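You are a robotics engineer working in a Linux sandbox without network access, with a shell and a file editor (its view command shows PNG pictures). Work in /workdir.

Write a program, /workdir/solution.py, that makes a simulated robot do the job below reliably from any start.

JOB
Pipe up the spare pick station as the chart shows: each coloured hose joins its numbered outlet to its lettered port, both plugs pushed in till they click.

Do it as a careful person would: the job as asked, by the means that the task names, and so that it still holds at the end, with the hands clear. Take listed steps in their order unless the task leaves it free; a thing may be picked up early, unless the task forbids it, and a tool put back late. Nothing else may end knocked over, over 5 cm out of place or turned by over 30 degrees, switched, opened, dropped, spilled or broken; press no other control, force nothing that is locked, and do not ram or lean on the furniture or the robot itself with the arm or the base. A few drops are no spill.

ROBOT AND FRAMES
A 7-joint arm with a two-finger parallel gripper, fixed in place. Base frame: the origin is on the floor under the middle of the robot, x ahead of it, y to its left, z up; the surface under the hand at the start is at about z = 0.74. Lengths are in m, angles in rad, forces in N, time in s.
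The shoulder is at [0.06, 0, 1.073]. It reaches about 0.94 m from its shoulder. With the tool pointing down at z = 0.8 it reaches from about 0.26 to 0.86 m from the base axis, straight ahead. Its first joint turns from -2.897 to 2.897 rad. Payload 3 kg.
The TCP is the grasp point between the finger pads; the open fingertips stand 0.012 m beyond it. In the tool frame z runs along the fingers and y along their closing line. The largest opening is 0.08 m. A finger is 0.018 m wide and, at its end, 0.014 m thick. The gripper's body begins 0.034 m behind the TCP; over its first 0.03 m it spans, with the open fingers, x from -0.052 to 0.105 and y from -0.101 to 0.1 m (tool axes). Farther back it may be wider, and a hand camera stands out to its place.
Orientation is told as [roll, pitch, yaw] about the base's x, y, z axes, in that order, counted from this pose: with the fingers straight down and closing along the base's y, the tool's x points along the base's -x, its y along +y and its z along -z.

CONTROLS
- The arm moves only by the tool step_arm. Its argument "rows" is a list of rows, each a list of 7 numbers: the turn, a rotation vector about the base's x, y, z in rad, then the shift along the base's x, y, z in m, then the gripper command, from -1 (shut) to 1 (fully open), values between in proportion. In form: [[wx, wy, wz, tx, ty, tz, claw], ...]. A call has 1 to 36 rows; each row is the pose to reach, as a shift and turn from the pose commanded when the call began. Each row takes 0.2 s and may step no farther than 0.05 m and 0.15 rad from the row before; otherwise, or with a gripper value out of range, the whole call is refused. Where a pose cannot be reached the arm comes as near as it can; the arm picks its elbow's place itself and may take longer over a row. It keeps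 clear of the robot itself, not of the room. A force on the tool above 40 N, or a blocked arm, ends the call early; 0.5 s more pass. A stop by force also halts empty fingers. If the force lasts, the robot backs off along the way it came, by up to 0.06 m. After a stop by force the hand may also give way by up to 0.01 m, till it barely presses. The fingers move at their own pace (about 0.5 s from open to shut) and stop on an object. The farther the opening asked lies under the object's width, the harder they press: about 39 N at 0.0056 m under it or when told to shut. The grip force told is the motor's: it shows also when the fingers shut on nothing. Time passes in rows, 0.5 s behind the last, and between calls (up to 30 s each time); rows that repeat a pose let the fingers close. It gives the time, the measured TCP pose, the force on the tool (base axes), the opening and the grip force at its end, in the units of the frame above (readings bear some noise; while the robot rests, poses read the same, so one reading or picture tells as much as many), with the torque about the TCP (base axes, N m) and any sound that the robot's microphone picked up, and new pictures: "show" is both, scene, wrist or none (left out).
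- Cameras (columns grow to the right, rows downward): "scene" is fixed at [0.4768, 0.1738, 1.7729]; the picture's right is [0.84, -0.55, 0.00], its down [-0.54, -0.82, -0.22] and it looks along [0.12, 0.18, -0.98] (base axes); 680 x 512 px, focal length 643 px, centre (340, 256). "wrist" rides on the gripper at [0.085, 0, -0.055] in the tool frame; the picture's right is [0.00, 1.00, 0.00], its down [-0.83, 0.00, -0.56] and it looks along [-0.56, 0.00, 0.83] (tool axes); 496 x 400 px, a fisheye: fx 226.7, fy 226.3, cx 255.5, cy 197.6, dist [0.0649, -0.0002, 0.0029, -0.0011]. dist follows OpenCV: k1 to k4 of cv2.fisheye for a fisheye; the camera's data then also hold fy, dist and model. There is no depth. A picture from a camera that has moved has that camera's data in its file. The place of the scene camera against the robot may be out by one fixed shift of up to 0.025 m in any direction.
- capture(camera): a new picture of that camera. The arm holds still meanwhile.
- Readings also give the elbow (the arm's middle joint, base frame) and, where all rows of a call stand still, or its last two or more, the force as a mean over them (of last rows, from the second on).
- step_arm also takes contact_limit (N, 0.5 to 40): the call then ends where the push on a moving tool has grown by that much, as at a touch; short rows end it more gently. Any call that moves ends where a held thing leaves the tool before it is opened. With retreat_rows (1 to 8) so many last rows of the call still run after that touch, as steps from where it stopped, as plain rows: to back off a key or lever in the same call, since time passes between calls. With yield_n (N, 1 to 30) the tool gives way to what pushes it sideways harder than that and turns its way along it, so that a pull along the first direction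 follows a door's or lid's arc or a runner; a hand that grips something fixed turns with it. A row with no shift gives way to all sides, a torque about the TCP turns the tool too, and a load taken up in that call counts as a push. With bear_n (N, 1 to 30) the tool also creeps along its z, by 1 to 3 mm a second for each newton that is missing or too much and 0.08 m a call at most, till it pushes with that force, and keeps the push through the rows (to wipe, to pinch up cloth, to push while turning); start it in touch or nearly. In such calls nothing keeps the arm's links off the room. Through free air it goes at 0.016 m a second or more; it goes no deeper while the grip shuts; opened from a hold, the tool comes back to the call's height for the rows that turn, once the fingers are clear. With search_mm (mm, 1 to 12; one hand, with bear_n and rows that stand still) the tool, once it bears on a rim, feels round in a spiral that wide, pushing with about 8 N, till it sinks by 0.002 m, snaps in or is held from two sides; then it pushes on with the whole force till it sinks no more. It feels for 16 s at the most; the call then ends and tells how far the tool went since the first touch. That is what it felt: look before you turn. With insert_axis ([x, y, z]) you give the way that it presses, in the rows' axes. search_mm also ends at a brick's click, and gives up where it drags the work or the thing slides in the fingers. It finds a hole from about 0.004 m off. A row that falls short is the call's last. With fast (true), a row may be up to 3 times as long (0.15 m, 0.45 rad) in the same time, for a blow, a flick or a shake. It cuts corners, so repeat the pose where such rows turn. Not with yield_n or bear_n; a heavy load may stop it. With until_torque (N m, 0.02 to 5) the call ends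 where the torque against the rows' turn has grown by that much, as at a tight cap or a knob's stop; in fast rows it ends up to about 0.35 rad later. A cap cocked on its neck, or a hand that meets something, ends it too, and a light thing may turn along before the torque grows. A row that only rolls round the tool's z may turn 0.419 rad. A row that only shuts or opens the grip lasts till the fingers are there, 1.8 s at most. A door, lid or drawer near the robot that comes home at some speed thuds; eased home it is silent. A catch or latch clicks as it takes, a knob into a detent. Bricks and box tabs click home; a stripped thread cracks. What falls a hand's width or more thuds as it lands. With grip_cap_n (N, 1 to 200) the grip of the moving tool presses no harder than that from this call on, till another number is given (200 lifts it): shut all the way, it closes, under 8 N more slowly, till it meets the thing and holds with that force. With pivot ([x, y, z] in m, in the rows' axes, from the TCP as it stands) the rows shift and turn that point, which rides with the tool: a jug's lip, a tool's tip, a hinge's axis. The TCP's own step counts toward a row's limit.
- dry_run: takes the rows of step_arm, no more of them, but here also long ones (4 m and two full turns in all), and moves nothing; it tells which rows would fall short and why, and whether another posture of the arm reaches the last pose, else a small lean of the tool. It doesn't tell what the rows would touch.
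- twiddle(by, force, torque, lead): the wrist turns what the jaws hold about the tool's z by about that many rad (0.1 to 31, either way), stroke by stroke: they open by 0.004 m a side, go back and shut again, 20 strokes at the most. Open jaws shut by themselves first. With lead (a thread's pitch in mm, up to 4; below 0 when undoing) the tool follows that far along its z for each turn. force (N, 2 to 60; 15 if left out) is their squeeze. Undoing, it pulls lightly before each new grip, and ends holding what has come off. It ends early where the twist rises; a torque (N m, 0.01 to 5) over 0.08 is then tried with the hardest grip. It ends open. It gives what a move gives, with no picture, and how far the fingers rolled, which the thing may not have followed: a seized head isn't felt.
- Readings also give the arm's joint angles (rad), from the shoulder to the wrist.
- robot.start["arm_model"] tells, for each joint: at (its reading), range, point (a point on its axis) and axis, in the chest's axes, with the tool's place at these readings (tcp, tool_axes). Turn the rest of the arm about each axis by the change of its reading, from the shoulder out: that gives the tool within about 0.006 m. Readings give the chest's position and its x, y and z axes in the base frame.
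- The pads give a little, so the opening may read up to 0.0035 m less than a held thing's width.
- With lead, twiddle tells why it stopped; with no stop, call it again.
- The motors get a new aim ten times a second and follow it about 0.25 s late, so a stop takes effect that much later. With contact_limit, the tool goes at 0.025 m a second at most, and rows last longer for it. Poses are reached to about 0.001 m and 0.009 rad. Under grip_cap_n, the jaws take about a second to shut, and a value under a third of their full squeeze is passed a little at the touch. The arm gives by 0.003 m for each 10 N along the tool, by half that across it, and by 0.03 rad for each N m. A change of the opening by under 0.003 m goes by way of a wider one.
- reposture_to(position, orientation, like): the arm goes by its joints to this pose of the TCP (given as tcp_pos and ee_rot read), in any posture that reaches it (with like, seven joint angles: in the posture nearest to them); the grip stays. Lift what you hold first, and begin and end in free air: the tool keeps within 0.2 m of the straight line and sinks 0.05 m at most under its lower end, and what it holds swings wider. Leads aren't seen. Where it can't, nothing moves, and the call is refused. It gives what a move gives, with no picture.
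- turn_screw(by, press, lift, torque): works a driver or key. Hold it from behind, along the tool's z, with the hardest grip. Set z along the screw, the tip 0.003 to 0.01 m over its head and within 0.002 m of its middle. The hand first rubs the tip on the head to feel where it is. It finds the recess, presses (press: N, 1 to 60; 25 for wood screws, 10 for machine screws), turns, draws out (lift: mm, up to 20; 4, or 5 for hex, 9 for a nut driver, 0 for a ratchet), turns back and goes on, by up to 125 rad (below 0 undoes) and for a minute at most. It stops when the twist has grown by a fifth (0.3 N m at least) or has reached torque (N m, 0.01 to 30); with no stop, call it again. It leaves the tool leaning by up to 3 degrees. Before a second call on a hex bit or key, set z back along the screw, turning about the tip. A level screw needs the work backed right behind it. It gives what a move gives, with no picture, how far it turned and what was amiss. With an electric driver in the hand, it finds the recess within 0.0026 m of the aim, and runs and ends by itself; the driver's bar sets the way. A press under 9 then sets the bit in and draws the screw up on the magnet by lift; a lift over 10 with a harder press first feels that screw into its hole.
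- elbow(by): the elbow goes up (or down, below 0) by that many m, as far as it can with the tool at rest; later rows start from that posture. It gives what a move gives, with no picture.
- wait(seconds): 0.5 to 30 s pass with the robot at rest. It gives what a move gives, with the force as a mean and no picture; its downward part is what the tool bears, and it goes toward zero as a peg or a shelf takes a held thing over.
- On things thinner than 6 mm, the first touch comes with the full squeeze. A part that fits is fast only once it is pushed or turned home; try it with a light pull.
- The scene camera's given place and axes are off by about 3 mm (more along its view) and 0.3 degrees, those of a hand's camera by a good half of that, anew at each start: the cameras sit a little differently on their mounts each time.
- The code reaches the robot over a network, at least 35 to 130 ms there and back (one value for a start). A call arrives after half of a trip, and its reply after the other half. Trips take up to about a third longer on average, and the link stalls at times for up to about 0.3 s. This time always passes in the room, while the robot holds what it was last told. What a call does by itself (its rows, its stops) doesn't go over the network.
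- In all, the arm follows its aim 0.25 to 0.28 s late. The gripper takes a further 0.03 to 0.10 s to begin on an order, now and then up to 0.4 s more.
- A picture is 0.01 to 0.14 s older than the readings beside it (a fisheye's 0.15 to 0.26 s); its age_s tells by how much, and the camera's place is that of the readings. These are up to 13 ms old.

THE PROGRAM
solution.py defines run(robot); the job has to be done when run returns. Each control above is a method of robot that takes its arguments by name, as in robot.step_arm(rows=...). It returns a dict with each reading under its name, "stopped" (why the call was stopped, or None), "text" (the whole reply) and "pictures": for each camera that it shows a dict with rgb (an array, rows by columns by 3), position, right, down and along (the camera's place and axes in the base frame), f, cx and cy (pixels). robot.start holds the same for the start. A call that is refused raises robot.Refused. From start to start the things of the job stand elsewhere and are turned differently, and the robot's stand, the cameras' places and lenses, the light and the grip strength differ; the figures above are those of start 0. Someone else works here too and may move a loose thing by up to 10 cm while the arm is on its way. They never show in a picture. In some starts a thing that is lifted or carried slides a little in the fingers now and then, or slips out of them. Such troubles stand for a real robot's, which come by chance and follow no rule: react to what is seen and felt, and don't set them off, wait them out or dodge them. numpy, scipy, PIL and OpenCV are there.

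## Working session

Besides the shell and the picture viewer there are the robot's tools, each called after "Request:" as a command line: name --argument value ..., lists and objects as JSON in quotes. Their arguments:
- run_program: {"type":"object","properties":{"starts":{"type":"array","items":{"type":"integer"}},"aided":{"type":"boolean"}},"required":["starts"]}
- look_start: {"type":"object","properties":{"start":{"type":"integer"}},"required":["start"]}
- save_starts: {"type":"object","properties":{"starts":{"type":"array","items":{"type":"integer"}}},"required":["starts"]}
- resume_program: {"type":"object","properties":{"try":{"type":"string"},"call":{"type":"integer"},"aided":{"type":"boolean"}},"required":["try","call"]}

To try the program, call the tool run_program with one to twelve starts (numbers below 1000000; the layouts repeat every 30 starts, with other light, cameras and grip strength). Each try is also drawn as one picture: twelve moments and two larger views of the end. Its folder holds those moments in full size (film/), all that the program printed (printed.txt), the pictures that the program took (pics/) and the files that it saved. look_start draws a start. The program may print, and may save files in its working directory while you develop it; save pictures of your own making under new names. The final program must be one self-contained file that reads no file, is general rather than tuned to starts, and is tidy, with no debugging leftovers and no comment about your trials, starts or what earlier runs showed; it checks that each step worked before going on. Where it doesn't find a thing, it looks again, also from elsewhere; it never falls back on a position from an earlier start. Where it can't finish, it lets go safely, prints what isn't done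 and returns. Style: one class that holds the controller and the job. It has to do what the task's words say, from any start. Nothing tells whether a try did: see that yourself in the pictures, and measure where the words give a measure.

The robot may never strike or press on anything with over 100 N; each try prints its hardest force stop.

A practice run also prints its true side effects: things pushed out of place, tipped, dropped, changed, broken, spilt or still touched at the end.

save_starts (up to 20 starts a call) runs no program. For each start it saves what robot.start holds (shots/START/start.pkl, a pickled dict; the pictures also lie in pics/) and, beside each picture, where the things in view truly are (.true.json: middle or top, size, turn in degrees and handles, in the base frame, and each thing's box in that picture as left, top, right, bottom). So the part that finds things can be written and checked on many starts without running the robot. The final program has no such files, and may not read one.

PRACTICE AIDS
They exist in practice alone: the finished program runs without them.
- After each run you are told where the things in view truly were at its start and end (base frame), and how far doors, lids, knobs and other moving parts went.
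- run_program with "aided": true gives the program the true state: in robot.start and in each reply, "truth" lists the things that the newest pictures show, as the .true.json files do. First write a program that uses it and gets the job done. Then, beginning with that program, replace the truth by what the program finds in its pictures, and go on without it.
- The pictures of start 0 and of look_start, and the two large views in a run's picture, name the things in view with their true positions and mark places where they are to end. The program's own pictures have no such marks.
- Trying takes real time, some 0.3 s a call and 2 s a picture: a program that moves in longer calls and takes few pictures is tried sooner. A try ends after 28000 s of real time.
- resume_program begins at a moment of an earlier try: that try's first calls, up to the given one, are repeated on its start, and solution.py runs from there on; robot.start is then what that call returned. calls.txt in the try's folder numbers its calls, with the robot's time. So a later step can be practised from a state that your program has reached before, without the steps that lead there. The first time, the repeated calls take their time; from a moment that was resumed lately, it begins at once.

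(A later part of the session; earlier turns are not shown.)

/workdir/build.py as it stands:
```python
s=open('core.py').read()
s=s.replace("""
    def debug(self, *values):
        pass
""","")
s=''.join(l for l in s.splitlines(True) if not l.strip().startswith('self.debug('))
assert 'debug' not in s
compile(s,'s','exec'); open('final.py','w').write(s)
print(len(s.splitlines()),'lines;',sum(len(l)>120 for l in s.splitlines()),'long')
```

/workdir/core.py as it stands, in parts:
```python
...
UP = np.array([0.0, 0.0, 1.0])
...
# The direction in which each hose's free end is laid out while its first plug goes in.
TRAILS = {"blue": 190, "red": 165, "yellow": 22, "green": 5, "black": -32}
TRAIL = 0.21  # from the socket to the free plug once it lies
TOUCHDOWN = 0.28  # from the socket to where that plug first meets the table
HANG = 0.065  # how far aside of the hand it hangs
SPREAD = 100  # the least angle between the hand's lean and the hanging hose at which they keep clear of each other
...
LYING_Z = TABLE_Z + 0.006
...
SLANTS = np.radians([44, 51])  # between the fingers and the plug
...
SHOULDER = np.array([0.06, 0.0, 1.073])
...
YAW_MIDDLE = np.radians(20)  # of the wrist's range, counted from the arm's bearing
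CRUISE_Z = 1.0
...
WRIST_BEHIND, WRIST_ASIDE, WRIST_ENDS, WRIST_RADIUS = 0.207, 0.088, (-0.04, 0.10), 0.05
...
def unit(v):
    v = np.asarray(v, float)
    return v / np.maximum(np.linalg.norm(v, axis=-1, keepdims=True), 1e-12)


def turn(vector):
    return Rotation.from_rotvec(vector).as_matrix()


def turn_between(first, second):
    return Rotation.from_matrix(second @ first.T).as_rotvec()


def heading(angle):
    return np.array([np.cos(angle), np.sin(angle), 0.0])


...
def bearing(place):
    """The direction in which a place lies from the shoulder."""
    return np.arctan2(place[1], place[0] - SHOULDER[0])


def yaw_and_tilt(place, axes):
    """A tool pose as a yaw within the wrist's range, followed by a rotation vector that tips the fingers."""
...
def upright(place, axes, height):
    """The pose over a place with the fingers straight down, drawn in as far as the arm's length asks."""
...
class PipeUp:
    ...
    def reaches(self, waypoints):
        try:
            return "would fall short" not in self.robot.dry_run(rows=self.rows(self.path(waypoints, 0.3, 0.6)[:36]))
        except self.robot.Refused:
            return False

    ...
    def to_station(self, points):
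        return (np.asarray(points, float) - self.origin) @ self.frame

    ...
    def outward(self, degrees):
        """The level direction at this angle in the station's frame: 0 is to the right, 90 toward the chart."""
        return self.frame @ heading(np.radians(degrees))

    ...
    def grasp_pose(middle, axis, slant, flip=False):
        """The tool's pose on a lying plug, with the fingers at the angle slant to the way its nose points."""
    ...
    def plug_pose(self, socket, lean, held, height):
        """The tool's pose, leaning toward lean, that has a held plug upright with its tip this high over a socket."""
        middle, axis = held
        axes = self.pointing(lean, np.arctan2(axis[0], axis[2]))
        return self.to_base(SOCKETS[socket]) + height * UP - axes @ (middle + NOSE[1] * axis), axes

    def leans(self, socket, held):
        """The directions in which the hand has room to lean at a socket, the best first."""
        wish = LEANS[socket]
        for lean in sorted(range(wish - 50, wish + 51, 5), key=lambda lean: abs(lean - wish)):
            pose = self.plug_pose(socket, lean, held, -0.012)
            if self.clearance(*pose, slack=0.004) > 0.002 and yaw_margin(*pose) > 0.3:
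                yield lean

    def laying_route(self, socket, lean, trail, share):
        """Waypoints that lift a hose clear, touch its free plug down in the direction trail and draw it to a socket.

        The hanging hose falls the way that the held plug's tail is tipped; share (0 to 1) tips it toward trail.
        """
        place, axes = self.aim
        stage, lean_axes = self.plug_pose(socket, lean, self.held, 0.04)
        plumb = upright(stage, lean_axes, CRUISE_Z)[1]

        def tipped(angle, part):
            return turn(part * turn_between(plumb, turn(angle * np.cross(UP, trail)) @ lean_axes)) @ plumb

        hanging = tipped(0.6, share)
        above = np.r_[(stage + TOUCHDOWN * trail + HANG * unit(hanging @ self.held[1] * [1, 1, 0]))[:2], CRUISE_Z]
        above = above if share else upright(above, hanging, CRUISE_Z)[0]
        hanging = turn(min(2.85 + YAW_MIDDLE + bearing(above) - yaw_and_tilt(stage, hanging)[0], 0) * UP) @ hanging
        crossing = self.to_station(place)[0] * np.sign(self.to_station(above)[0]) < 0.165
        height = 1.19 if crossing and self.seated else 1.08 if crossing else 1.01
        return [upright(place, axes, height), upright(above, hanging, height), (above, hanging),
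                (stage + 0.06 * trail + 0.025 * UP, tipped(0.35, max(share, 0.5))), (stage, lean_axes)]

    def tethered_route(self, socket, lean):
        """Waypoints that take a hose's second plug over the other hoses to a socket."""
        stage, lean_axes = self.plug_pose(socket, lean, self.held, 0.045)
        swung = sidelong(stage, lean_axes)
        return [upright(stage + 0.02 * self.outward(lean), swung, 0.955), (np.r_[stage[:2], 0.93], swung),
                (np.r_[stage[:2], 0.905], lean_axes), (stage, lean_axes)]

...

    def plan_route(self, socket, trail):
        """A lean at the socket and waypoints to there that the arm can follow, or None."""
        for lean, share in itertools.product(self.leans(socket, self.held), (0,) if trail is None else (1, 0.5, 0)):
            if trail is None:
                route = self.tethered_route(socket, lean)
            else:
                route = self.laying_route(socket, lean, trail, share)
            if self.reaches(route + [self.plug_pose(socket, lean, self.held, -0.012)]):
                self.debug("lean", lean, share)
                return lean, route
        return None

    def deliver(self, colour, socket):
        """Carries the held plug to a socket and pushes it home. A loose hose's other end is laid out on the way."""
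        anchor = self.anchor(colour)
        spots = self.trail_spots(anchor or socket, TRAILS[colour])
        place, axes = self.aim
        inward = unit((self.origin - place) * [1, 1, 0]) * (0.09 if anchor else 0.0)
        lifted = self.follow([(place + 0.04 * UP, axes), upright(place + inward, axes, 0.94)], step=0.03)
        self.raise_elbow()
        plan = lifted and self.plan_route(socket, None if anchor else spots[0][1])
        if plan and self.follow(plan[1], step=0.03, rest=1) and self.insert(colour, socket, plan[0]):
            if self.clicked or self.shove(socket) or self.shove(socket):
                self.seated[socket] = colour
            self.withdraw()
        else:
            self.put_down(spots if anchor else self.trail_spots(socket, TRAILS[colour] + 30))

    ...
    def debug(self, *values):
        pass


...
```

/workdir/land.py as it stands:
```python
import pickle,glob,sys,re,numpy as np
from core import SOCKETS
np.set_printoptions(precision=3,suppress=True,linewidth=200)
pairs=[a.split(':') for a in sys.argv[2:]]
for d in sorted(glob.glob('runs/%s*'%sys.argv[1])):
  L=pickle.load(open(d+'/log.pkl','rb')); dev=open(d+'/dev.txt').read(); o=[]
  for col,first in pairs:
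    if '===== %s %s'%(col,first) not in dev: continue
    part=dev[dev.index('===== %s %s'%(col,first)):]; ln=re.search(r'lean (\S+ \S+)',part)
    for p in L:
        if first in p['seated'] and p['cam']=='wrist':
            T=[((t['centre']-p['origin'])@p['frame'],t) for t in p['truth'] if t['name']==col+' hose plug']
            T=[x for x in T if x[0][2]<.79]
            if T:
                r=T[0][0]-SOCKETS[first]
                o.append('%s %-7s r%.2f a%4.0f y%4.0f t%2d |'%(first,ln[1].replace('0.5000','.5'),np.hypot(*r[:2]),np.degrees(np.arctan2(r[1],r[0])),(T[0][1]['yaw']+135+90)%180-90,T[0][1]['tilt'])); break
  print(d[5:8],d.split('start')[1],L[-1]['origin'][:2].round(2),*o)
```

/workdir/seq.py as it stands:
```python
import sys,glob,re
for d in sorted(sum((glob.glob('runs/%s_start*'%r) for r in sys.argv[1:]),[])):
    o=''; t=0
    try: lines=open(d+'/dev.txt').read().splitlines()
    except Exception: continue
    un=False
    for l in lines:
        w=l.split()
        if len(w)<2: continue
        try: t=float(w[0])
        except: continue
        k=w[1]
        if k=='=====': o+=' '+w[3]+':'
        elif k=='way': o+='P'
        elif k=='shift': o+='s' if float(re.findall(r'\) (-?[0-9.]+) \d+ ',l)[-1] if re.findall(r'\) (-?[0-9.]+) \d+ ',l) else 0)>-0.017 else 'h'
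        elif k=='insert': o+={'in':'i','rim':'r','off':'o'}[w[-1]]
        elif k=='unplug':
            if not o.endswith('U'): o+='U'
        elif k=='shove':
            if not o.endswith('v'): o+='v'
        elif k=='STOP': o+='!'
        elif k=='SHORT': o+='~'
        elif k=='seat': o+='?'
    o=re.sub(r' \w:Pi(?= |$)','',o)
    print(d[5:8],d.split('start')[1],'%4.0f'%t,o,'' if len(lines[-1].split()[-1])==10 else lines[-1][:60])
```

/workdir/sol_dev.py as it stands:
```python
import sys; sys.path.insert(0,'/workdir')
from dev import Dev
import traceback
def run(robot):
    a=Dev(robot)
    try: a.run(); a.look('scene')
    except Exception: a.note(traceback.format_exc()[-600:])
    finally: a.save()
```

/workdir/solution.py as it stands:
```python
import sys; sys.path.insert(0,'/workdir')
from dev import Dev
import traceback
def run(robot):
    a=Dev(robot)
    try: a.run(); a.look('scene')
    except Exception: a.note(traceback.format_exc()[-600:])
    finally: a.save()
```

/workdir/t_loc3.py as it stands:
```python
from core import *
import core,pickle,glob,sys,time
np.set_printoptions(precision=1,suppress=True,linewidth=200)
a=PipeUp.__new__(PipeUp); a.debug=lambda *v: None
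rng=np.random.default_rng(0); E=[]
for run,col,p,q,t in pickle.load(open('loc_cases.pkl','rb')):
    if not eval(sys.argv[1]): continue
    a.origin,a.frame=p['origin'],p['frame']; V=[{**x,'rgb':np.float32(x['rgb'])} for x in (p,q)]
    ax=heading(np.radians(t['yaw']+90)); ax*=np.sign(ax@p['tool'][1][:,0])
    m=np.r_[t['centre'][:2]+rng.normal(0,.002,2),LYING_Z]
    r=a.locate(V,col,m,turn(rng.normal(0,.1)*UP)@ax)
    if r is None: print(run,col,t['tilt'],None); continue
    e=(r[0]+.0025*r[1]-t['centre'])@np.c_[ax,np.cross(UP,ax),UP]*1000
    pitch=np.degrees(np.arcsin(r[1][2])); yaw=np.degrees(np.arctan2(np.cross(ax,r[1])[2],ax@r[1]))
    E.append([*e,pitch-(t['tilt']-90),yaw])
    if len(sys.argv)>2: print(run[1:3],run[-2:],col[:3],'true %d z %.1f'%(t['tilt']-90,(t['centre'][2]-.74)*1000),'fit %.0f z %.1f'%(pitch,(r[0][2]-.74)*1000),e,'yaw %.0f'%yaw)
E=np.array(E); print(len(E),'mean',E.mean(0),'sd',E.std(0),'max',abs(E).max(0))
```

```bash
cd /workdir && python3 t_loc3.py True v | awk '{y=$NF; if (y>10||y<-10) print}' ; python3 - <<'E'
s=open('/workdir/core.py').read()
a=s.index('    def laying_route'); b=s.index('    def tethered_route')
new='''    def laying_route(self, socket, lean, trail, share):
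        """Waypoints that lift a hose clear, touch its free plug down in the direction trail and draw it to a socket.

        The hanging hose falls the way that the held plug's tail is tipped; share (0 to 1) tips it toward trail.
        """
        place, axes = self.aim
        stage, lean_axes = self.plug_pose(socket, lean, self.held, 0.04)

        def tipped(angle, part, twist):
            twisted = turn(twist * UP) @ lean_axes
            plumb = upright(stage, twisted, CRUISE_Z)[1]
            return turn(part * turn_between(plumb, turn(angle * np.cross(UP, trail)) @ twisted)) @ plumb

        spread = np.arctan2(trail @ self.outward(lean + 90), trail @ self.outward(lean))
        twist = -np.sign(spread) * max(np.radians(SPREAD) - abs(spread), 0)
        last_yaw = bearing(stage + (TOUCHDOWN - HANG) * trail) + YAW_MIDDLE + 2.9
        twist = min(twist, last_yaw - yaw_and_tilt(stage, tipped(0.6, share, 0))[0])
        hanging = tipped(0.6, share, twist)
        above = np.r_[(stage + TOUCHDOWN * trail + HANG * unit(hanging @ self.held[1] * [1, 1, 0]))[:2], CRUISE_Z]
        above = above if share else upright(above, hanging, CRUISE_Z)[0]
        crossing = self.to_station(place)[0] * np.sign(self.to_station(above)[0]) < 0.165
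        height = 1.19 if crossing and self.seated else 1.08 if crossing else 1.01
        return [upright(place, axes, height), upright(above, hanging, height), (above, hanging),
                (stage + 0.06 * trail + 0.025 * UP, tipped(0.35, max(share, 0.5), twist / 2)), (stage, lean_axes)]

'''
open('/workdir/core.py','w').write(s[:a]+new+s[b:])
E
cat > t_lay.py <<'E'
import pickle,glob,numpy as np,core,sys
from core import *
class R: pass
r=R(); r.start=pickle.load(open('shots/0/start.pkl','rb')); a=PipeUp(r)
def stretch(p,ax):
    f=p-WRIST_BEHIND*ax[:,2]; d=SHOULDER-f; along=d@ax[:,2]; rad=np.linalg.norm(d-along*ax[:,2])
    return np.hypot(along,rad-0.088)
m,ax=LYING_Z*UP,heading(0); p,R_=a.grasp_pose(m,ax,SLANTS[0]); a.held=(R_.T@(m-p),R_.T@ax)
so,lean=sys.argv[1],int(sys.argv[2])
for d in sorted(glob.glob('runs/034_start*'))[::2]:
    L=pickle.load(open(d+'/log.pkl','rb')); a.origin,a.frame=L[-1]['origin'],L[-1]['frame']; a.seated={'1':1}
    o=[]
    for t in eval(sys.argv[3]):
        for share in (1,):
            rt=a.laying_route(so,lean,a.outward(t),share); P,A=rt[2]
            tail=-(A@a.held[1])@a.frame; w=-A[:,2]@a.frame
            o.append('| %d: st%.0f yaw%.0f tail%.0f wr%.0f out%.2f'%(t,1000*stretch(P,A),np.degrees(yaw_and_tilt(P,A)[0]-bearing(P)),np.degrees(np.arctan2(tail[1],tail[0])),np.degrees(np.arctan2(w[1],w[0])),A[:,2]@heading(bearing(P))))
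    print(d[-2:],a.origin[:2].round(2),*o)
E
python3 t_lay.py 5 45 "(-12,-32,-45)"; python3 t_lay.py E 300 "(-15,5,25)"; python3 t_lay.py 1 45 "(170,190,210)"
```

```text
30 t0 red true -15 z 8.0 fit -19 z 9.6 [0.2 0.4 0.8] yaw -34
30 t0 blu true -15 z 8.0 fit -14 z 9.1 [ 1.9 -0.4  0.5] yaw -32
30 t0 bla true -34 z 13.0 fit -34 z 14.7 [0.  0.2 0.2] yaw 176
30 12 red true -27 z 12.0 fit -27 z 13.0 [ 0.8 -0.4 -0.2] yaw -14
30 12 blu true -13 z 11.0 fit -14 z 11.5 [ 1.  -0.7 -0. ] yaw -20
30 12 gre true -15 z 8.0 fit -16 z 8.4 [ 0.9  0.5 -0.2] yaw 32
30 21 red true -17 z 8.0 fit -21 z 10.2 [ 0.8 -0.2  1.3] yaw -13
30 21 blu true -17 z 8.0 fit -15 z 8.5 [ 1.  -0.6 -0.2] yaw -17
30 21 gre true -23 z 10.0 fit -21 z 10.3 [-0.4 -0.8 -0.6] yaw -53
30 26 red true -31 z 12.0 fit -28 z 12.9 [ 0.4  0.9 -0.3] yaw -15
31 31 red true -15 z 8.0 fit -14 z 7.9 [ 0.7 -0.4 -0.7] yaw -30
31 31 red true -34 z 12.0 fit -34 z 14.3 [-0.5 -0.6  0.8] yaw -93
31 31 blu true -15 z 8.0 fit -16 z 8.4 [ 1.  -0.6 -0.3] yaw -31
031_start31 black 77 None
31 32 red true -13 z 7.0 fit -15 z 8.2 [0.7 0.8 0.5] yaw 36
31 32 blu true -21 z 11.0 fit -20 z 10.5 [ 1.1 -0.7 -1.4] yaw -19
31 34 red true -22 z 12.0 fit -22 z 12.6 [ 1.   0.7 -0.3] yaw -24
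31 34 blu true -17 z 8.0 fit -16 z 9.0 [ 1.2 -0.2  0.3] yaw -18
31 35 red true -33 z 12.0 fit -33 z 13.8 [1.3 0.2 0.5] yaw -17
31 35 red true -21 z 9.0 fit -22 z 10.5 [1.  0.7 0.6] yaw -13
31 35 blu true -17 z 8.0 fit -15 z 8.4 [ 1.5  0.1 -0.2] yaw -21
31 36 red true -31 z 12.0 fit -30 z 13.1 [ 1.2  0.5 -0.2] yaw -14
31 36 blu true -17 z 9.0 fit -14 z 10.0 [ 1.8 -0.3  0.4] yaw -33
31 37 red true -17 z 8.0 fit -17 z 9.2 [ 1.3 -0.6  0.4] yaw -12
31 37 blu true -15 z 8.0 fit -14 z 8.9 [ 1.4 -0.3  0.3] yaw -30
31 39 red true -17 z 8.0 fit -19 z 9.5 [ 1.2 -0.4  0.7] yaw -11
31 39 blu true -18 z 10.0 fit -20 z 10.8 [ 0.6 -0.8 -0.1] yaw -30
31 40 red true -24 z 10.0 fit -23 z 11.5 [1.6 0.1 0.5] yaw -14
31 40 blu true -12 z 11.0 fit -15 z 11.5 [ 1.5 -0.4 -0.2] yaw -22
31 41 red true -15 z 8.0 fit -18 z 9.1 [ 0.1 -0.2  0.4] yaw -31
31 41 blu true -13 z 10.0 fit -14 z 9.9 [ 0.6  0.1 -0.7] yaw -14
31 43 red true -17 z 8.0 fit -23 z 10.7 [ 0.  -0.8  1.8] yaw -26
31 43 blu true -17 z 12.0 fit -17 z 12.8 [ 0.5 -0.3  0.1] yaw -28
31 43 bla true -16 z 8.0 fit 2 z 9.1 [-1.7  1.1  1.2] yaw 144
31 44 red true -25 z 12.0 fit -22 z 12.6 [ 0.9  0.2 -0.4] yaw -19
31 44 blu true -10 z 11.0 fit -17 z 11.9 [ 0.6 -0.3  0.2] yaw -14
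31 45 red true -17 z 8.0 fit -20 z 9.8 [0.8 0.2 0.9] yaw -14
31 45 blu true -15 z 8.0 fit -14 z 8.3 [ 0.5 -0.5 -0.3] yaw -30
32 31 red true -18 z 11.0 fit -21 z 11.2 [ 1.3 -0.7 -0.7] yaw -22
32 31 blu true -17 z 8.0 fit -15 z 8.1 [ 1.5  0.4 -0.6] yaw -19
32 31 gre true -16 z 8.0 fit -15 z 8.8 [ 2.  -0.2  0.2] yaw 18
32 31 bla true -5 z 6.0 fit 0 z 6.0 [1.7 0.1 0. ] yaw 11
32 31 bla true -17 z 8.0 fit -17 z 9.0 [ 1.3 -0.1  0.2] yaw 19
32 35 red true -17 z 8.0 fit -21 z 10.1 [ 1.1 -0.6  1.2] yaw -22
32 35 blu true -17 z 8.0 fit -14 z 8.0 [ 1.6 -0.9 -0.6] yaw -23
32 36 red true -17 z 8.0 fit -17 z 8.8 [0.8 1.  0.1] yaw -13
32 36 blu true -14 z 9.0 fit -13 z 8.5 [ 0.9  0.7 -1.1] yaw -19
32 36 bla true -30 z 12.0 fit -30 z 12.9 [ 1.3 -0.7 -0.3] yaw -17
32 36 bla true -30 z 12.0 fit -30 z 13.0 [ 1.2 -0.9 -0.2] yaw -17
32 37 blu true -17 z 8.0 fit -15 z 8.8 [ 0.6 -0.4  0.2] yaw -21
32 39 red true -24 z 10.0 fit -20 z 10.8 [ 0.8 -0.7 -0.1] yaw -12
32 39 blu true -3 z 7.0 fit 0 z 6.0 [ 0.6 -0.7 -1. ] yaw -15
32 43 red true -18 z 8.0 fit -20 z 9.9 [ 0.7 -0.4  1. ] yaw -16
32 43 blu true -19 z 11.0 fit -17 z 10.9 [ 1.1 -0.2 -0.8] yaw -22
32 43 yel true -14 z 7.0 fit -13 z 7.4 [ 0.9  0.9 -0.1] yaw 30
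32 43 yel true -15 z 7.0 fit -15 z 8.2 [1.  0.5 0.5] yaw 30
302 mean [ 1.2 -0.1  0.  -0.  -1.9] sd [ 0.6  0.5  0.4  2.  17.1] max [  2.6   1.5   2.5  18.2 176.2]
33 [0.51 0.33] | -12: st817 yaw187 tail-12 wr29 out-0.82 | -32: st715 yaw186 tail-32 wr20 out-0.72 | -45: st644 yaw186 tail-45 wr15 out-0.62
46 [0.44 0.19] | -12: st750 yaw185 tail-12 wr22 out-0.87 | -32: st661 yaw185 tail-32 wr12 out-0.80 | -45: st596 yaw186 tail-45 wr6 out-0.73
49 [0.44 0.19] | -12: st750 yaw185 tail-12 wr22 out-0.87 | -32: st661 yaw185 tail-32 wr12 out-0.80 | -45: st596 yaw186 tail-45 wr6 out-0.73
53 [0.44 0.26] | -12: st744 yaw186 tail-12 wr26 out-0.85 | -32: st648 yaw186 tail-32 wr16 out-0.75 | -45: st580 yaw186 tail-45 wr11 out-0.67
55 [0.44 0.33] | -12: st745 yaw187 tail-12 wr30 out-0.82 | -32: st644 yaw186 tail-32 wr21 out-0.71 | -45: st572 yaw186 tail-45 wr16 out-0.61
58 [0.48 0.29] | -12: st779 yaw186 tail-12 wr28 out-0.83 | -32: st680 yaw186 tail-32 wr18 out-0.73 | -45: st610 yaw186 tail-45 wr13 out-0.64
33 [0.51 0.33] | -15: st440 yaw5 tail-15 wr-81 out0.46 | 5: st537 yaw21 tail5 wr-61 out0.27 | 25: st623 yaw36 tail25 wr-41 out0.08
46 [0.44 0.19] | -15: st419 yaw19 tail-15 wr-81 out0.29 | 5: st504 yaw34 tail5 wr-61 out0.11 | 25: st575 yaw47 tail25 wr-41 out-0.07
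49 [0.44 0.19] | -15: st419 yaw19 tail-15 wr-81 out0.29 | 5: st504 yaw34 tail5 wr-61 out0.11 | 25: st575 yaw47 tail25 wr-41 out-0.07
53 [0.44 0.26] | -15: st388 yaw12 tail-15 wr-81 out0.38 | 5: st480 yaw27 tail5 wr-61 out0.20 | 25: st558 yaw41 tail25 wr-41 out0.02
55 [0.44 0.33] | -15: st368 yaw4 tail-15 wr-81 out0.46 | 5: st465 yaw20 tail5 wr-61 out0.29 | 25: st550 yaw34 tail25 wr-41 out0.10
58 [0.48 0.29] | -15: st411 yaw8 tail-15 wr-81 out0.42 | 5: st506 yaw23 tail5 wr-61 out0.24 | 25: st588 yaw38 tail25 wr-41 out0.05
33 [0.51 0.33] | 170: st727 yaw107 tail170 wr88 out-0.54 | 190: st619 yaw109 tail-170 wr91 out-0.38 | 210: st506 yaw113 tail-150 wr81 out-0.21
46 [0.44 0.19] | 170: st575 yaw108 tail170 wr88 out-0.54 | 190: st469 yaw108 tail-170 wr91 out-0.38 | 210: st359 yaw113 tail-150 wr81 out-0.20
49 [0.44 0.19] | 170: st575 yaw108 tail170 wr88 out-0.54 | 190: st469 yaw108 tail-170 wr91 out-0.38 | 210: st359 yaw113 tail-150 wr81 out-0.20
53 [0.44 0.26] | 170: st635 yaw104 tail170 wr88 out-0.53 | 190: st529 yaw105 tail-170 wr91 out-0.37 | 210: st418 yaw108 tail-150 wr81 out-0.20
55 [0.44 0.33] | 170: st694 yaw102 tail170 wr88 out-0.52 | 190: st591 yaw102 tail-170 wr91 out-0.37 | 210: st478 yaw105 tail-150 wr81 out-0.19
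58 [0.48 0.29] | 170: st681 yaw106 tail170 wr88 out-0.54 | 190: st574 yaw107 tail-170 wr91 out-0.38 | 210: st462 yaw111 tail-150 wr81 out-0.20
```

```bash
cd /workdir && python3 - <<'E'
s=open('core.py').read()
def rep(a,b):
    global s
    assert s.count(a)==1,(s.count(a),a)
    s=s.replace(a,b)
rep('"black": -32}','"black": -38}')
rep('''    def plan_route(self, socket, trail):
        """A lean at the socket and waypoints to there that the arm can follow, or None."""
        for lean, share in itertools.product(self.leans(socket, self.held), (0,) if trail is None else (1, 0.5, 0)):
            if trail is None:
                route = self.tethered_route(socket, lean)
            else:
                route = self.laying_route(socket, lean, trail, share)
            if self.reaches(route + [self.plug_pose(socket, lean, self.held, -0.012)]):
                self.debug("lean", lean, share)
                return lean, route
        return None
''','''    def plan_route(self, socket, trails):
        """A lean at the socket and waypoints to there that the arm can follow, or None. A loose hose needs trails."""
        for lean in self.leans(socket, self.held):
            routes = [self.laying_route(socket, lean, trail, share) for share in (1, 0) for trail in trails]
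            for route in routes or [self.tethered_route(socket, lean)]:
                if self.reaches(route + [self.plug_pose(socket, lean, self.held, -0.012)]):
                    self.debug("lean", lean, *([(1 - k // len(trails), round(np.degrees(np.arctan2(*(trails[k % len(trails)] @ self.frame)[1::-1])))) for k, r in enumerate(routes) if r is route] or [(0, 0)])[0])
                    return lean, route
        return None
''')
rep('''self.plan_route(socket, None if anchor else spots[0][1])''','''self.plan_route(socket, [] if anchor else [trail for _, trail in spots])''')
rep('''            plumb = upright(stage, twisted, CRUISE_Z)[1]
            return turn(part * turn_between(plumb, turn(angle * np.cross(UP, trail)) @ twisted)) @ plumb
''','''            plumb = upright(stage, twisted, CRUISE_Z)[1]
            return turn(part * turn_between(plumb, turn(angle * np.cross(UP, trail)) @ twisted)) @ plumb
''')
open('core.py','w').write(s)
l=open('land.py').read()
l=l.replace(r"r'lean (\S+ \S+)'",r"r'lean (\S+ \S+ ?\S*)'").replace("%-7s","%-9s")
open('land.py','w').write(l)
E
python3 build.py; cp sol_dev.py solution.py
```

```text
1226 lines; 0 long
```

Request:
run_program --starts '[33,46,48,50,53,55,57,58,59,42,47,51]' --aided true

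```text
start 33: the program ran to its end; ended at 729 s after 470 calls; force stops 1, the hardest at 40 N; side effects: none; picture: runs/035_start33/film.png
truly, at the start (base frame, m): blue air hose middle [0.372, 0.508, 0.743]; blue hose plug middle [0.479, 0.601, 0.746], turned -47.0 degrees; blue hose plug middle [0.271, 0.409, 0.746], turned -47.0 degrees; red air hose middle [0.744, 0.153, 0.743]; red hose plug middle [0.829, 0.267, 0.746], turned -39.0 degrees; red hose plug middle [0.651, 0.046, 0.746], turned -39.0 degrees; green air hose middle [0.428, 0.66, 0.743]; green hose plug middle [0.543, 0.742, 0.746], turned -53.0 degrees; green hose plug middle [0.319, 0.57, 0.746], turned -53.0 degrees; yellow air hose middle [0.702, 0.197, 0.743]; yellow hose plug middle [0.789, 0.309, 0.746], turned -40.0 degrees; yellow hose plug middle [0.608, 0.092, 0.746], turned -40.0 degrees; black air hose middle [0.421, 0.581, 0.743]; black hose plug middle [0.54, 0.658, 0.746], turned -55.0 degrees; black hose plug middle [0.307, 0.497, 0.746], turned -55.0 degrees
truly, at the end (base frame, m): blue air hose middle [0.432, 0.408, 0.847]; blue hose plug middle [0.423, 0.346, 0.807], turned -112.0 degrees; blue hose plug middle [0.49, 0.419, 0.808], turned 112.0 degrees; red air hose middle [0.444, 0.419, 0.851]; red hose plug middle [0.384, 0.385, 0.807], turned -152.0 degrees; red hose plug middle [0.518, 0.391, 0.808], turned 113.0 degrees; green air hose middle [0.521, 0.293, 0.845]; green hose plug middle [0.546, 0.363, 0.808], turned 6.0 degrees; green hose plug middle [0.554, 0.214, 0.803], turned 8.0 degrees; yellow air hose middle [0.559, 0.301, 0.875]; yellow hose plug middle [0.575, 0.335, 0.808], turned -22.0 degrees; yellow hose plug middle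 [0.525, 0.243, 0.802], turned -7.0 degrees; black air hose middle [0.545, 0.273, 0.844]; black hose plug middle [0.476, 0.293, 0.8], turned 122.0 degrees; black hose plug middle [0.603, 0.306, 0.808], turned 113.0 degrees
All five hoses are plugged in at both ends.

start 46: the program ran to its end; ended at 788 s after 490 calls; force stops 0; side effects: none; picture: runs/035_start46/film.png
truly, at the start (base frame, m): blue air hose middle [0.332, 0.375, 0.743]; blue hose plug middle [0.421, 0.486, 0.746], turned -37.0 degrees; blue hose plug middle [0.242, 0.266, 0.746], turned -46.0 degrees; red air hose middle [0.67, -0.03, 0.743]; red hose plug middle [0.732, 0.098, 0.746], turned -28.0 degrees; red hose plug middle [0.6, -0.152, 0.746], turned -28.0 degrees; green air hose middle [0.299, 0.505, 0.743]; green hose plug middle [0.403, 0.6, 0.746], turned -45.0 degrees; green hose plug middle [0.201, 0.402, 0.746], turned -46.0 degrees; yellow air hose middle [0.609, 0.07, 0.743]; yellow hose plug middle [0.694, 0.184, 0.746], turned -39.0 degrees; yellow hose plug middle [0.517, -0.037, 0.746], turned -39.0 degrees; black air hose middle [0.368, 0.433, 0.746]; black hose plug middle [0.5, 0.478, 0.746], turned -74.0 degrees; black hose plug middle [0.255, 0.352, 0.746], turned -49.0 degrees
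truly, at the end (base frame, m): blue air hose middle [0.356, 0.262, 0.856]; blue hose plug middle [0.352, 0.204, 0.807], turned -113.0 degrees; blue hose plug middle [0.419, 0.278, 0.809], turned 112.0 degrees; red air hose middle [0.377, 0.256, 0.876]; red hose plug middle [0.447, 0.25, 0.808], turned -68.0 degrees; red hose plug middle [0.313, 0.243, 0.806], turned 70.0 degrees; green air hose middle [0.452, 0.151, 0.849]; green hose plug middle [0.476, 0.221, 0.808], turned 18.0 degrees; green hose plug middle [0.483, 0.073, 0.802], turned 7.0 degrees; yellow air hose middle [0.481, 0.166, 0.874]; yellow hose plug middle [0.504, 0.193, 0.808], turned -67.0 degrees; yellow hose plug middle [0.455, 0.102, 0.802], turned -7.0 degrees; black air hose middle [0.461, 0.159, 0.875]; black hose plug middle [0.405, 0.151, 0.8], turned 82.0 degrees; black hose plug middle [0.532, 0.165, 0.808], turned 155.0 degrees
All five hoses are plugged in at both ends.

start 48: the program ran to its end; ended at 805 s after 512 calls; force stops 0; side effects: none; picture: runs/035_start48/film.png
truly, at the start (base frame, m): blue air hose middle [0.274, 0.441, 0.743]; blue hose plug middle [0.381, 0.532, 0.746], turned -48.0 degrees; blue hose plug middle [0.172, 0.342, 0.746], turned -48.0 degrees; red air hose middle [0.684, 0.19, 0.743]; red hose plug middle [0.763, 0.308, 0.746], turned -36.0 degrees; red hose plug middle [0.598, 0.078, 0.746], turned -36.0 degrees; green air hose middle [0.237, 0.605, 0.743]; green hose plug middle [0.343, 0.699, 0.746], turned -46.0 degrees; green hose plug middle [0.138, 0.504, 0.746], turned -46.0 degrees; yellow air hose middle [0.615, 0.145, 0.743]; yellow hose plug middle [0.663, 0.278, 0.746], turned -22.0 degrees; yellow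 hose plug middle [0.558, 0.016, 0.746], turned -22.0 degrees; black air hose middle [0.242, 0.49, 0.743]; black hose plug middle [0.337, 0.594, 0.746], turned -40.0 degrees; black hose plug middle [0.153, 0.379, 0.746], turned -41.0 degrees
truly, at the end (base frame, m): blue air hose middle [0.324, 0.368, 0.854]; blue hose plug middle [0.317, 0.31, 0.806], turned -109.0 degrees; blue hose plug middle [0.384, 0.384, 0.808], turned 113.0 degrees; red air hose middle [0.34, 0.383, 0.86]; red hose plug middle [0.278, 0.349, 0.806], turned -112.0 degrees; red hose plug middle [0.412, 0.356, 0.809], turned 112.0 degrees; green air hose middle [0.414, 0.254, 0.846]; green hose plug middle [0.44, 0.327, 0.808], turned 22.0 degrees; green hose plug middle [0.448, 0.179, 0.802], turned 8.0 degrees; yellow air hose middle [0.452, 0.259, 0.878]; yellow hose plug middle [0.469, 0.299, 0.808], turned -23.0 degrees; yellow hose plug middle [0.419, 0.207, 0.802], turned -8.0 degrees; black air hose middle [0.428, 0.243, 0.867]; black hose plug middle [0.37, 0.257, 0.8], turned 129.0 degrees; black hose plug middle [0.497, 0.271, 0.808], turned 114.0 degrees
All five hoses are plugged in at both ends.

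start 50: the program ran to its end; ended at 1012 s after 607 calls; force stops 1, the hardest at 134 N; side effects: none; picture: runs/035_start50/film.png
truly, at the start (base frame, m): blue air hose middle [0.386, 0.371, 0.743]; blue hose plug middle [0.489, 0.468, 0.746], turned -45.0 degrees; blue hose plug middle [0.289, 0.268, 0.746], turned -45.0 degrees; red air hose middle [0.775, -0.02, 0.743]; red hose plug middle [0.855, 0.096, 0.746], turned -37.0 degrees; red hose plug middle [0.686, -0.131, 0.746], turned -37.0 degrees; green air hose middle [0.332, 0.476, 0.743]; green hose plug middle [0.44, 0.568, 0.746], turned -48.0 degrees; green hose plug middle [0.231, 0.377, 0.746], turned -48.0 degrees; yellow air hose middle [0.72, 0.069, 0.743]; yellow hose plug middle [0.827, 0.162, 0.746], turned -51.0 degrees; yellow hose plug middle [0.607, -0.016, 0.746], turned -51.0 degrees; black air hose middle [0.334, 0.394, 0.743]; black hose plug middle [0.427, 0.501, 0.746], turned -39.0 degrees; black hose plug middle [0.248, 0.281, 0.746], turned -39.0 degrees
truly, at the end (base frame, m): blue air hose middle [0.443, 0.236, 0.877]; blue hose plug middle [0.423, 0.204, 0.806], turned -63.0 degrees; blue hose plug middle [0.49, 0.278, 0.808], turned 113.0 degrees; red air hose middle [0.444, 0.245, 0.878]; red hose plug middle [0.518, 0.25, 0.809], turned -69.0 degrees; red hose plug middle [0.384, 0.243, 0.807], turned -14.0 degrees; green air hose middle [0.521, 0.151, 0.849]; green hose plug middle [0.546, 0.221, 0.809], turned 23.0 degrees; green hose plug middle [0.554, 0.073, 0.802], turned 7.0 degrees; yellow air hose middle [0.537, 0.173, 0.865]; yellow hose plug middle [0.574, 0.193, 0.808], turned -66.0 degrees; yellow hose plug middle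 [0.525, 0.101, 0.802], turned -6.0 degrees; black air hose middle [0.534, 0.181, 0.863]; black hose plug middle [0.476, 0.151, 0.8], turned 78.0 degrees; black hose plug middle [0.603, 0.165, 0.808], turned 112.0 degrees
All five hoses are plugged in at both ends.

start 53: the program ran to its end; ended at 671 s after 408 calls; force stops 0; side effects: none; picture: runs/035_start53/film.png
truly, at the start (base frame, m): blue air hose middle [0.315, 0.442, 0.743]; blue hose plug middle [0.418, 0.538, 0.746], turned -45.0 degrees; blue hose plug middle [0.218, 0.338, 0.746], turned -45.0 degrees; red air hose middle [0.702, 0.047, 0.743]; red hose plug middle [0.807, 0.142, 0.746], turned -50.0 degrees; red hose plug middle [0.59, -0.04, 0.746], turned -50.0 degrees; green air hose middle [0.248, 0.519, 0.743]; green hose plug middle [0.357, 0.611, 0.746], turned -48.0 degrees; green hose plug middle [0.147, 0.421, 0.746], turned -48.0 degrees; yellow air hose middle [0.688, 0.155, 0.743]; yellow hose plug middle [0.797, 0.245, 0.746], turned -52.0 degrees; yellow hose plug middle [0.573, 0.072, 0.746], turned -52.0 degrees; black air hose middle [0.333, 0.515, 0.743]; black hose plug middle [0.438, 0.609, 0.746], turned -46.0 degrees; black hose plug middle [0.234, 0.414, 0.746], turned -46.0 degrees; control box middle [0.718, -0.152, 0.765], turned -48.0 degrees
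truly, at the end (base frame, m): blue air hose middle [0.362, 0.336, 0.849]; blue hose plug middle [0.352, 0.274, 0.806], turned -116.0 degrees; blue hose plug middle [0.419, 0.349, 0.808], turned 114.0 degrees; red air hose middle [0.374, 0.347, 0.855]; red hose plug middle [0.313, 0.314, 0.806], turned -152.0 degrees; red hose plug middle [0.448, 0.32, 0.809], turned 112.0 degrees; green air hose middle [0.452, 0.222, 0.849]; green hose plug middle [0.476, 0.292, 0.808], turned 23.0 degrees; green hose plug middle [0.483, 0.144, 0.802], turned 9.0 degrees; yellow air hose middle [0.485, 0.232, 0.877]; yellow hose plug middle [0.505, 0.264, 0.809], turned -63.0 degrees; yellow hose plug middle [0.455, 0.172, 0.802], turned -7.0 degrees; black air hose middle [0.463, 0.205, 0.864]; black hose plug middle [0.405, 0.221, 0.801], turned 132.0 degrees; black hose plug middle [0.532, 0.236, 0.808], turned 112.0 degrees
All five hoses are plugged in at both ends.

start 55: the program ran to its end; ended at 709 s after 455 calls; force stops 0; side effects: none; picture: runs/035_start55/film.png
truly, at the start (base frame, m): blue air hose middle [0.337, 0.506, 0.743]; blue hose plug middle [0.438, 0.606, 0.746], turned -43.0 degrees; blue hose plug middle [0.244, 0.4, 0.746], turned -43.0 degrees; red air hose middle [0.728, 0.226, 0.743]; red hose plug middle [0.792, 0.353, 0.746], turned -29.0 degrees; red hose plug middle [0.655, 0.105, 0.746], turned -29.0 degrees; green air hose middle [0.264, 0.607, 0.743]; green hose plug middle [0.365, 0.706, 0.746], turned -44.0 degrees; green hose plug middle [0.169, 0.501, 0.746], turned -44.0 degrees; yellow air hose middle [0.693, 0.235, 0.744]; yellow hose plug middle [0.812, 0.312, 0.746], turned -58.0 degrees; yellow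 hose plug middle [0.57, 0.165, 0.746], turned -58.0 degrees; black air hose middle [0.294, 0.569, 0.743]; black hose plug middle [0.386, 0.677, 0.746], turned -39.0 degrees; black hose plug middle [0.209, 0.456, 0.746], turned -39.0 degrees; folded teal t-shirt middle [0.044, 0.818, 0.788], turned -45.0 degrees
truly, at the end (base frame, m): blue air hose middle [0.357, 0.408, 0.845]; blue hose plug middle [0.352, 0.346, 0.806], turned -111.0 degrees; blue hose plug middle [0.419, 0.419, 0.808], turned 111.0 degrees; red air hose middle [0.371, 0.419, 0.854]; red hose plug middle [0.313, 0.384, 0.806], turned -153.0 degrees; red hose plug middle [0.447, 0.391, 0.808], turned 113.0 degrees; green air hose middle [0.459, 0.294, 0.864]; green hose plug middle [0.476, 0.363, 0.809], turned -25.0 degrees; green hose plug middle [0.483, 0.214, 0.803], turned 9.0 degrees; yellow air hose middle [0.483, 0.3, 0.878]; yellow hose plug middle [0.504, 0.335, 0.808], turned -64.0 degrees; yellow hose plug middle [0.455, 0.243, 0.802], turned -8.0 degrees; black air hose middle [0.464, 0.278, 0.867]; black hose plug middle [0.405, 0.292, 0.801], turned 128.0 degrees; black hose plug middle [0.532, 0.306, 0.808], turned 113.0 degrees
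All five hoses are plugged in at both ends.

start 57: the program ran to its end; ended at 878 s after 522 calls; force stops 0; side effects: none; picture: runs/035_start57/film.png
truly, at the start (base frame, m): blue air hose middle [0.399, 0.486, 0.743]; blue hose plug middle [0.513, 0.57, 0.746], turned -52.0 degrees; blue hose plug middle [0.291, 0.394, 0.746], turned -52.0 degrees; red air hose middle [0.767, 0.157, 0.743]; red hose plug middle [0.88, 0.242, 0.746], turned -55.0 degrees; red hose plug middle [0.648, 0.08, 0.746], turned -55.0 degrees; green air hose middle [0.306, 0.566, 0.743]; green hose plug middle [0.404, 0.668, 0.746], turned -42.0 degrees; green hose plug middle [0.216, 0.457, 0.746], turned -42.0 degrees; yellow air hose middle [0.672, 0.189, 0.743]; yellow hose plug middle [0.783, 0.277, 0.746], turned -54.0 degrees; yellow hose plug middle [0.555, 0.109, 0.746], turned -54.0 degrees; black air hose middle [0.393, 0.614, 0.743]; black hose plug middle [0.47, 0.733, 0.746], turned -31.0 degrees; black hose plug middle [0.324, 0.49, 0.746], turned -31.0 degrees
truly, at the end (base frame, m): blue air hose middle [0.437, 0.404, 0.829]; blue hose plug middle [0.423, 0.344, 0.806], turned -127.0 degrees; blue hose plug middle [0.49, 0.42, 0.808], turned 113.0 degrees; red air hose middle [0.434, 0.385, 0.819]; red hose plug middle [0.518, 0.391, 0.808], turned -112.0 degrees; red hose plug middle [0.384, 0.384, 0.806], turned 128.0 degrees; green air hose middle [0.524, 0.294, 0.856]; green hose plug middle [0.546, 0.363, 0.808], turned -22.0 degrees; green hose plug middle [0.554, 0.215, 0.802], turned 8.0 degrees; yellow air hose middle [0.544, 0.305, 0.873]; yellow hose plug middle [0.574, 0.335, 0.808], turned -67.0 degrees; yellow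 hose plug middle [0.525, 0.242, 0.802], turned -7.0 degrees; black air hose middle [0.534, 0.319, 0.871]; black hose plug middle [0.476, 0.293, 0.801], turned 128.0 degrees; black hose plug middle [0.603, 0.306, 0.808], turned 114.0 degrees
All five hoses are plugged in at both ends.

start 58: the program ran to its end; ended at 713 s after 435 calls; force stops 0; side effects: none; picture: runs/035_start58/film.png
truly, at the start (base frame, m): blue air hose middle [0.354, 0.483, 0.743]; blue hose plug middle [0.455, 0.582, 0.746], turned -43.0 degrees; blue hose plug middle [0.26, 0.377, 0.746], turned -43.0 degrees; red air hose middle [0.739, 0.131, 0.743]; red hose plug middle [0.853, 0.215, 0.746], turned -56.0 degrees; red hose plug middle [0.619, 0.055, 0.746], turned -56.0 degrees; green air hose middle [0.326, 0.587, 0.743]; green hose plug middle [0.435, 0.678, 0.746], turned -48.0 degrees; green hose plug middle [0.223, 0.49, 0.746], turned -49.0 degrees; yellow air hose middle [0.666, 0.183, 0.743]; yellow hose plug middle [0.758, 0.291, 0.746], turned -42.0 degrees; yellow hose plug middle [0.568, 0.081, 0.746], turned -42.0 degrees; black air hose middle [0.377, 0.573, 0.743]; black hose plug middle [0.479, 0.671, 0.746], turned -44.0 degrees; black hose plug middle [0.282, 0.468, 0.746], turned -44.0 degrees
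truly, at the end (base frame, m): blue air hose middle [0.398, 0.354, 0.867]; blue hose plug middle [0.387, 0.31, 0.806], turned -118.0 degrees; blue hose plug middle [0.455, 0.384, 0.808], turned 112.0 degrees; red air hose middle [0.413, 0.363, 0.876]; red hose plug middle [0.348, 0.348, 0.806], turned -128.0 degrees; red hose plug middle [0.483, 0.356, 0.809], turned 112.0 degrees; green air hose middle [0.49, 0.259, 0.853]; green hose plug middle [0.512, 0.327, 0.809], turned -18.0 degrees; green hose plug middle [0.518, 0.179, 0.802], turned 8.0 degrees; yellow air hose middle [0.507, 0.274, 0.87]; yellow hose plug middle [0.539, 0.299, 0.808], turned -59.0 degrees; yellow hose plug middle [0.49, 0.207, 0.802], turned -7.0 degrees; black air hose middle [0.499, 0.286, 0.868]; black hose plug middle [0.441, 0.257, 0.8], turned 128.0 degrees; black hose plug middle [0.568, 0.271, 0.808], turned 112.0 degrees
All five hoses are plugged in at both ends.

start 59: the program ran to its end; ended at 772 s after 496 calls; force stops 0; side effects: none; picture: runs/035_start59/film.png
truly, at the start (base frame, m): blue air hose middle [0.381, 0.48, 0.743]; blue hose plug middle [0.483, 0.578, 0.746], turned -44.0 degrees; blue hose plug middle [0.285, 0.376, 0.746], turned -44.0 degrees; red air hose middle [0.701, 0.181, 0.744]; red hose plug middle [0.742, 0.316, 0.746], turned -18.0 degrees; red hose plug middle [0.647, 0.05, 0.746], turned -21.0 degrees; green air hose middle [0.314, 0.582, 0.743]; green hose plug middle [0.42, 0.676, 0.746], turned -46.0 degrees; green hose plug middle [0.215, 0.481, 0.746], turned -46.0 degrees; yellow air hose middle [0.686, 0.205, 0.743]; yellow hose plug middle [0.793, 0.298, 0.746], turned -51.0 degrees; yellow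 hose plug middle [0.573, 0.12, 0.746], turned -51.0 degrees; black air hose middle [0.414, 0.574, 0.743]; black hose plug middle [0.526, 0.66, 0.746], turned -50.0 degrees; black hose plug middle [0.308, 0.48, 0.746], turned -50.0 degrees
truly, at the end (base frame, m): blue air hose middle [0.427, 0.407, 0.846]; blue hose plug middle [0.423, 0.345, 0.807], turned -114.0 degrees; blue hose plug middle [0.49, 0.419, 0.808], turned 113.0 degrees; red air hose middle [0.446, 0.421, 0.847]; red hose plug middle [0.384, 0.384, 0.806], turned -108.0 degrees; red hose plug middle [0.518, 0.391, 0.808], turned 112.0 degrees; green air hose middle [0.527, 0.296, 0.834]; green hose plug middle [0.546, 0.363, 0.809], turned 22.0 degrees; green hose plug middle [0.554, 0.215, 0.803], turned 6.0 degrees; yellow air hose middle [0.54, 0.298, 0.813]; yellow hose plug middle [0.574, 0.334, 0.808], turned -66.0 degrees; yellow hose plug middle [0.525, 0.242, 0.802], turned -8.0 degrees; black air hose middle [0.536, 0.306, 0.874]; black hose plug middle [0.476, 0.293, 0.8], turned 126.0 degrees; black hose plug middle [0.603, 0.306, 0.808], turned 112.0 degrees
All five hoses are plugged in at both ends.

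start 42: the program ran to its end; ended at 767 s after 502 calls; force stops 0; side effects: none; picture: runs/035_start42/film.png
truly, at the start (base frame, m): blue air hose middle [0.255, 0.399, 0.743]; blue hose plug middle [0.358, 0.497, 0.746], turned -44.0 degrees; blue hose plug middle [0.159, 0.295, 0.746], turned -45.0 degrees; red air hose middle [0.69, 0.089, 0.743]; red hose plug middle [0.811, 0.163, 0.746], turned -61.0 degrees; red hose plug middle [0.564, 0.024, 0.746], turned -61.0 degrees; green air hose middle [0.255, 0.517, 0.743]; green hose plug middle [0.348, 0.624, 0.746], turned -39.0 degrees; green hose plug middle [0.169, 0.404, 0.746], turned -39.0 degrees; yellow air hose middle [0.591, 0.123, 0.743]; yellow hose plug middle [0.685, 0.229, 0.746], turned -44.0 degrees; yellow hose plug middle [0.49, 0.024, 0.746], turned -44.0 degrees; black air hose middle [0.237, 0.439, 0.743]; black hose plug middle [0.333, 0.543, 0.746], turned -41.0 degrees; black hose plug middle [0.148, 0.329, 0.746], turned -41.0 degrees
truly, at the end (base frame, m): blue air hose middle [0.339, 0.274, 0.88]; blue hose plug middle [0.317, 0.238, 0.806], turned -113.0 degrees; blue hose plug middle [0.384, 0.313, 0.809], turned 113.0 degrees; red air hose middle [0.323, 0.281, 0.825]; red hose plug middle [0.278, 0.278, 0.806], turned -109.0 degrees; red hose plug middle [0.412, 0.285, 0.809], turned 113.0 degrees; green air hose middle [0.42, 0.188, 0.851]; green hose plug middle [0.44, 0.257, 0.808], turned 23.0 degrees; green hose plug middle [0.448, 0.109, 0.802], turned -39.0 degrees; yellow air hose middle [0.422, 0.211, 0.856]; yellow hose plug middle [0.468, 0.229, 0.808], turned -66.0 degrees; yellow hose plug middle [0.419, 0.137, 0.802],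 turned -9.0 degrees; black air hose middle [0.429, 0.218, 0.84]; black hose plug middle [0.37, 0.187, 0.8], turned 128.0 degrees; black hose plug middle [0.497, 0.2, 0.808], turned 111.0 degrees
All five hoses are plugged in at both ends.

start 47: the program ran to its end; ended at 666 s after 395 calls; force stops 0; side effects: none; picture: runs/035_start47/film.png
truly, at the start (base frame, m): blue air hose middle [0.294, 0.358, 0.743]; blue hose plug middle [0.397, 0.455, 0.746], turned -45.0 degrees; blue hose plug middle [0.197, 0.255, 0.746], turned -45.0 degrees; red air hose middle [0.691, -0.005, 0.743]; red hose plug middle [0.806, 0.078, 0.746], turned -56.0 degrees; red hose plug middle [0.571, -0.08, 0.746], turned -56.0 degrees; green air hose middle [0.235, 0.435, 0.743]; green hose plug middle [0.341, 0.53, 0.746], turned -46.0 degrees; green hose plug middle [0.137, 0.334, 0.746], turned -46.0 degrees; yellow air hose middle [0.67, 0.09, 0.743]; yellow hose plug middle [0.784, 0.174, 0.746], turned -55.0 degrees; yellow hose plug middle [0.551, 0.013, 0.746], turned -55.0 degrees; black air hose middle [0.271, 0.405, 0.743]; black hose plug middle [0.379, 0.497, 0.746], turned -47.0 degrees; black hose plug middle [0.17, 0.305, 0.746], turned -47.0 degrees; piping chart middle [0.647, 0.48, 0.873], turned -55.0 degrees
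truly, at the end (base frame, m): blue air hose middle [0.362, 0.26, 0.855]; blue hose plug middle [0.352, 0.204, 0.806], turned -113.0 degrees; blue hose plug middle [0.419, 0.278, 0.809], turned 113.0 degrees; red air hose middle [0.377, 0.23, 0.86]; red hose plug middle [0.313, 0.243, 0.807], turned -150.0 degrees; red hose plug middle [0.447, 0.25, 0.808], turned 113.0 degrees; green air hose middle [0.457, 0.152, 0.862]; green hose plug middle [0.475, 0.222, 0.808], turned 22.0 degrees; green hose plug middle [0.483, 0.073, 0.802], turned 9.0 degrees; yellow air hose middle [0.483, 0.159, 0.878]; yellow hose plug middle [0.504, 0.193, 0.808], turned -62.0 degrees; yellow hose plug middle [0.455, 0.101, 0.802], turned -8.0 degrees; black air hose middle [0.471, 0.133, 0.85]; black hose plug middle [0.405, 0.151, 0.8], turned 128.0 degrees; black hose plug middle [0.532, 0.165, 0.808], turned 112.0 degrees
All five hoses are plugged in at both ends.

start 51: the program ran to its end; ended at 758 s after 478 calls; force stops 1, the hardest at 40 N; side effects: none; picture: runs/035_start51/film.png
truly, at the start (base frame, m): blue air hose middle [0.396, 0.422, 0.743]; blue hose plug middle [0.498, 0.52, 0.746], turned -43.0 degrees; blue hose plug middle [0.302, 0.316, 0.746], turned -43.0 degrees; red air hose middle [0.794, 0.11, 0.743]; red hose plug middle [0.916, 0.182, 0.746], turned -62.0 degrees; red hose plug middle [0.667, 0.048, 0.746], turned -62.0 degrees; green air hose middle [0.453, 0.492, 0.744]; green hose plug middle [0.548, 0.597, 0.746], turned -41.0 degrees; green hose plug middle [0.373, 0.377, 0.746], turned -33.0 degrees; yellow air hose middle [0.688, 0.128, 0.743]; yellow hose plug middle [0.763, 0.248, 0.746], turned -34.0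 degrees; yellow hose plug middle [0.606, 0.013, 0.746], turned -34.0 degrees; black air hose middle [0.412, 0.516, 0.743]; black hose plug middle [0.512, 0.617, 0.746], turned -43.0 degrees; black hose plug middle [0.319, 0.409, 0.746], turned -43.0 degrees
truly, at the end (base frame, m): blue air hose middle [0.444, 0.33, 0.86]; blue hose plug middle [0.423, 0.275, 0.806], turned -136.0 degrees; blue hose plug middle [0.49, 0.349, 0.809], turned 113.0 degrees; red air hose middle [0.452, 0.337, 0.868]; red hose plug middle [0.384, 0.313, 0.806], turned -112.0 degrees; red hose plug middle [0.518, 0.32, 0.808], turned 113.0 degrees; green air hose middle [0.524, 0.224, 0.855]; green hose plug middle [0.546, 0.292, 0.809], turned -23.0 degrees; green hose plug middle [0.554, 0.144, 0.802], turned 7.0 degrees; yellow air hose middle [0.557, 0.231, 0.877]; yellow hose plug middle [0.575, 0.264, 0.808], turned -41.0 degrees; yellow hose plug middle [0.526, 0.172, 0.803], turned -5.0 degrees; black air hose middle [0.532, 0.213, 0.87]; black hose plug middle [0.476, 0.222, 0.8], turned 124.0 degrees; black hose plug middle [0.603, 0.235, 0.808], turned 112.0 degrees
All five hoses are plugged in at both ends.
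```

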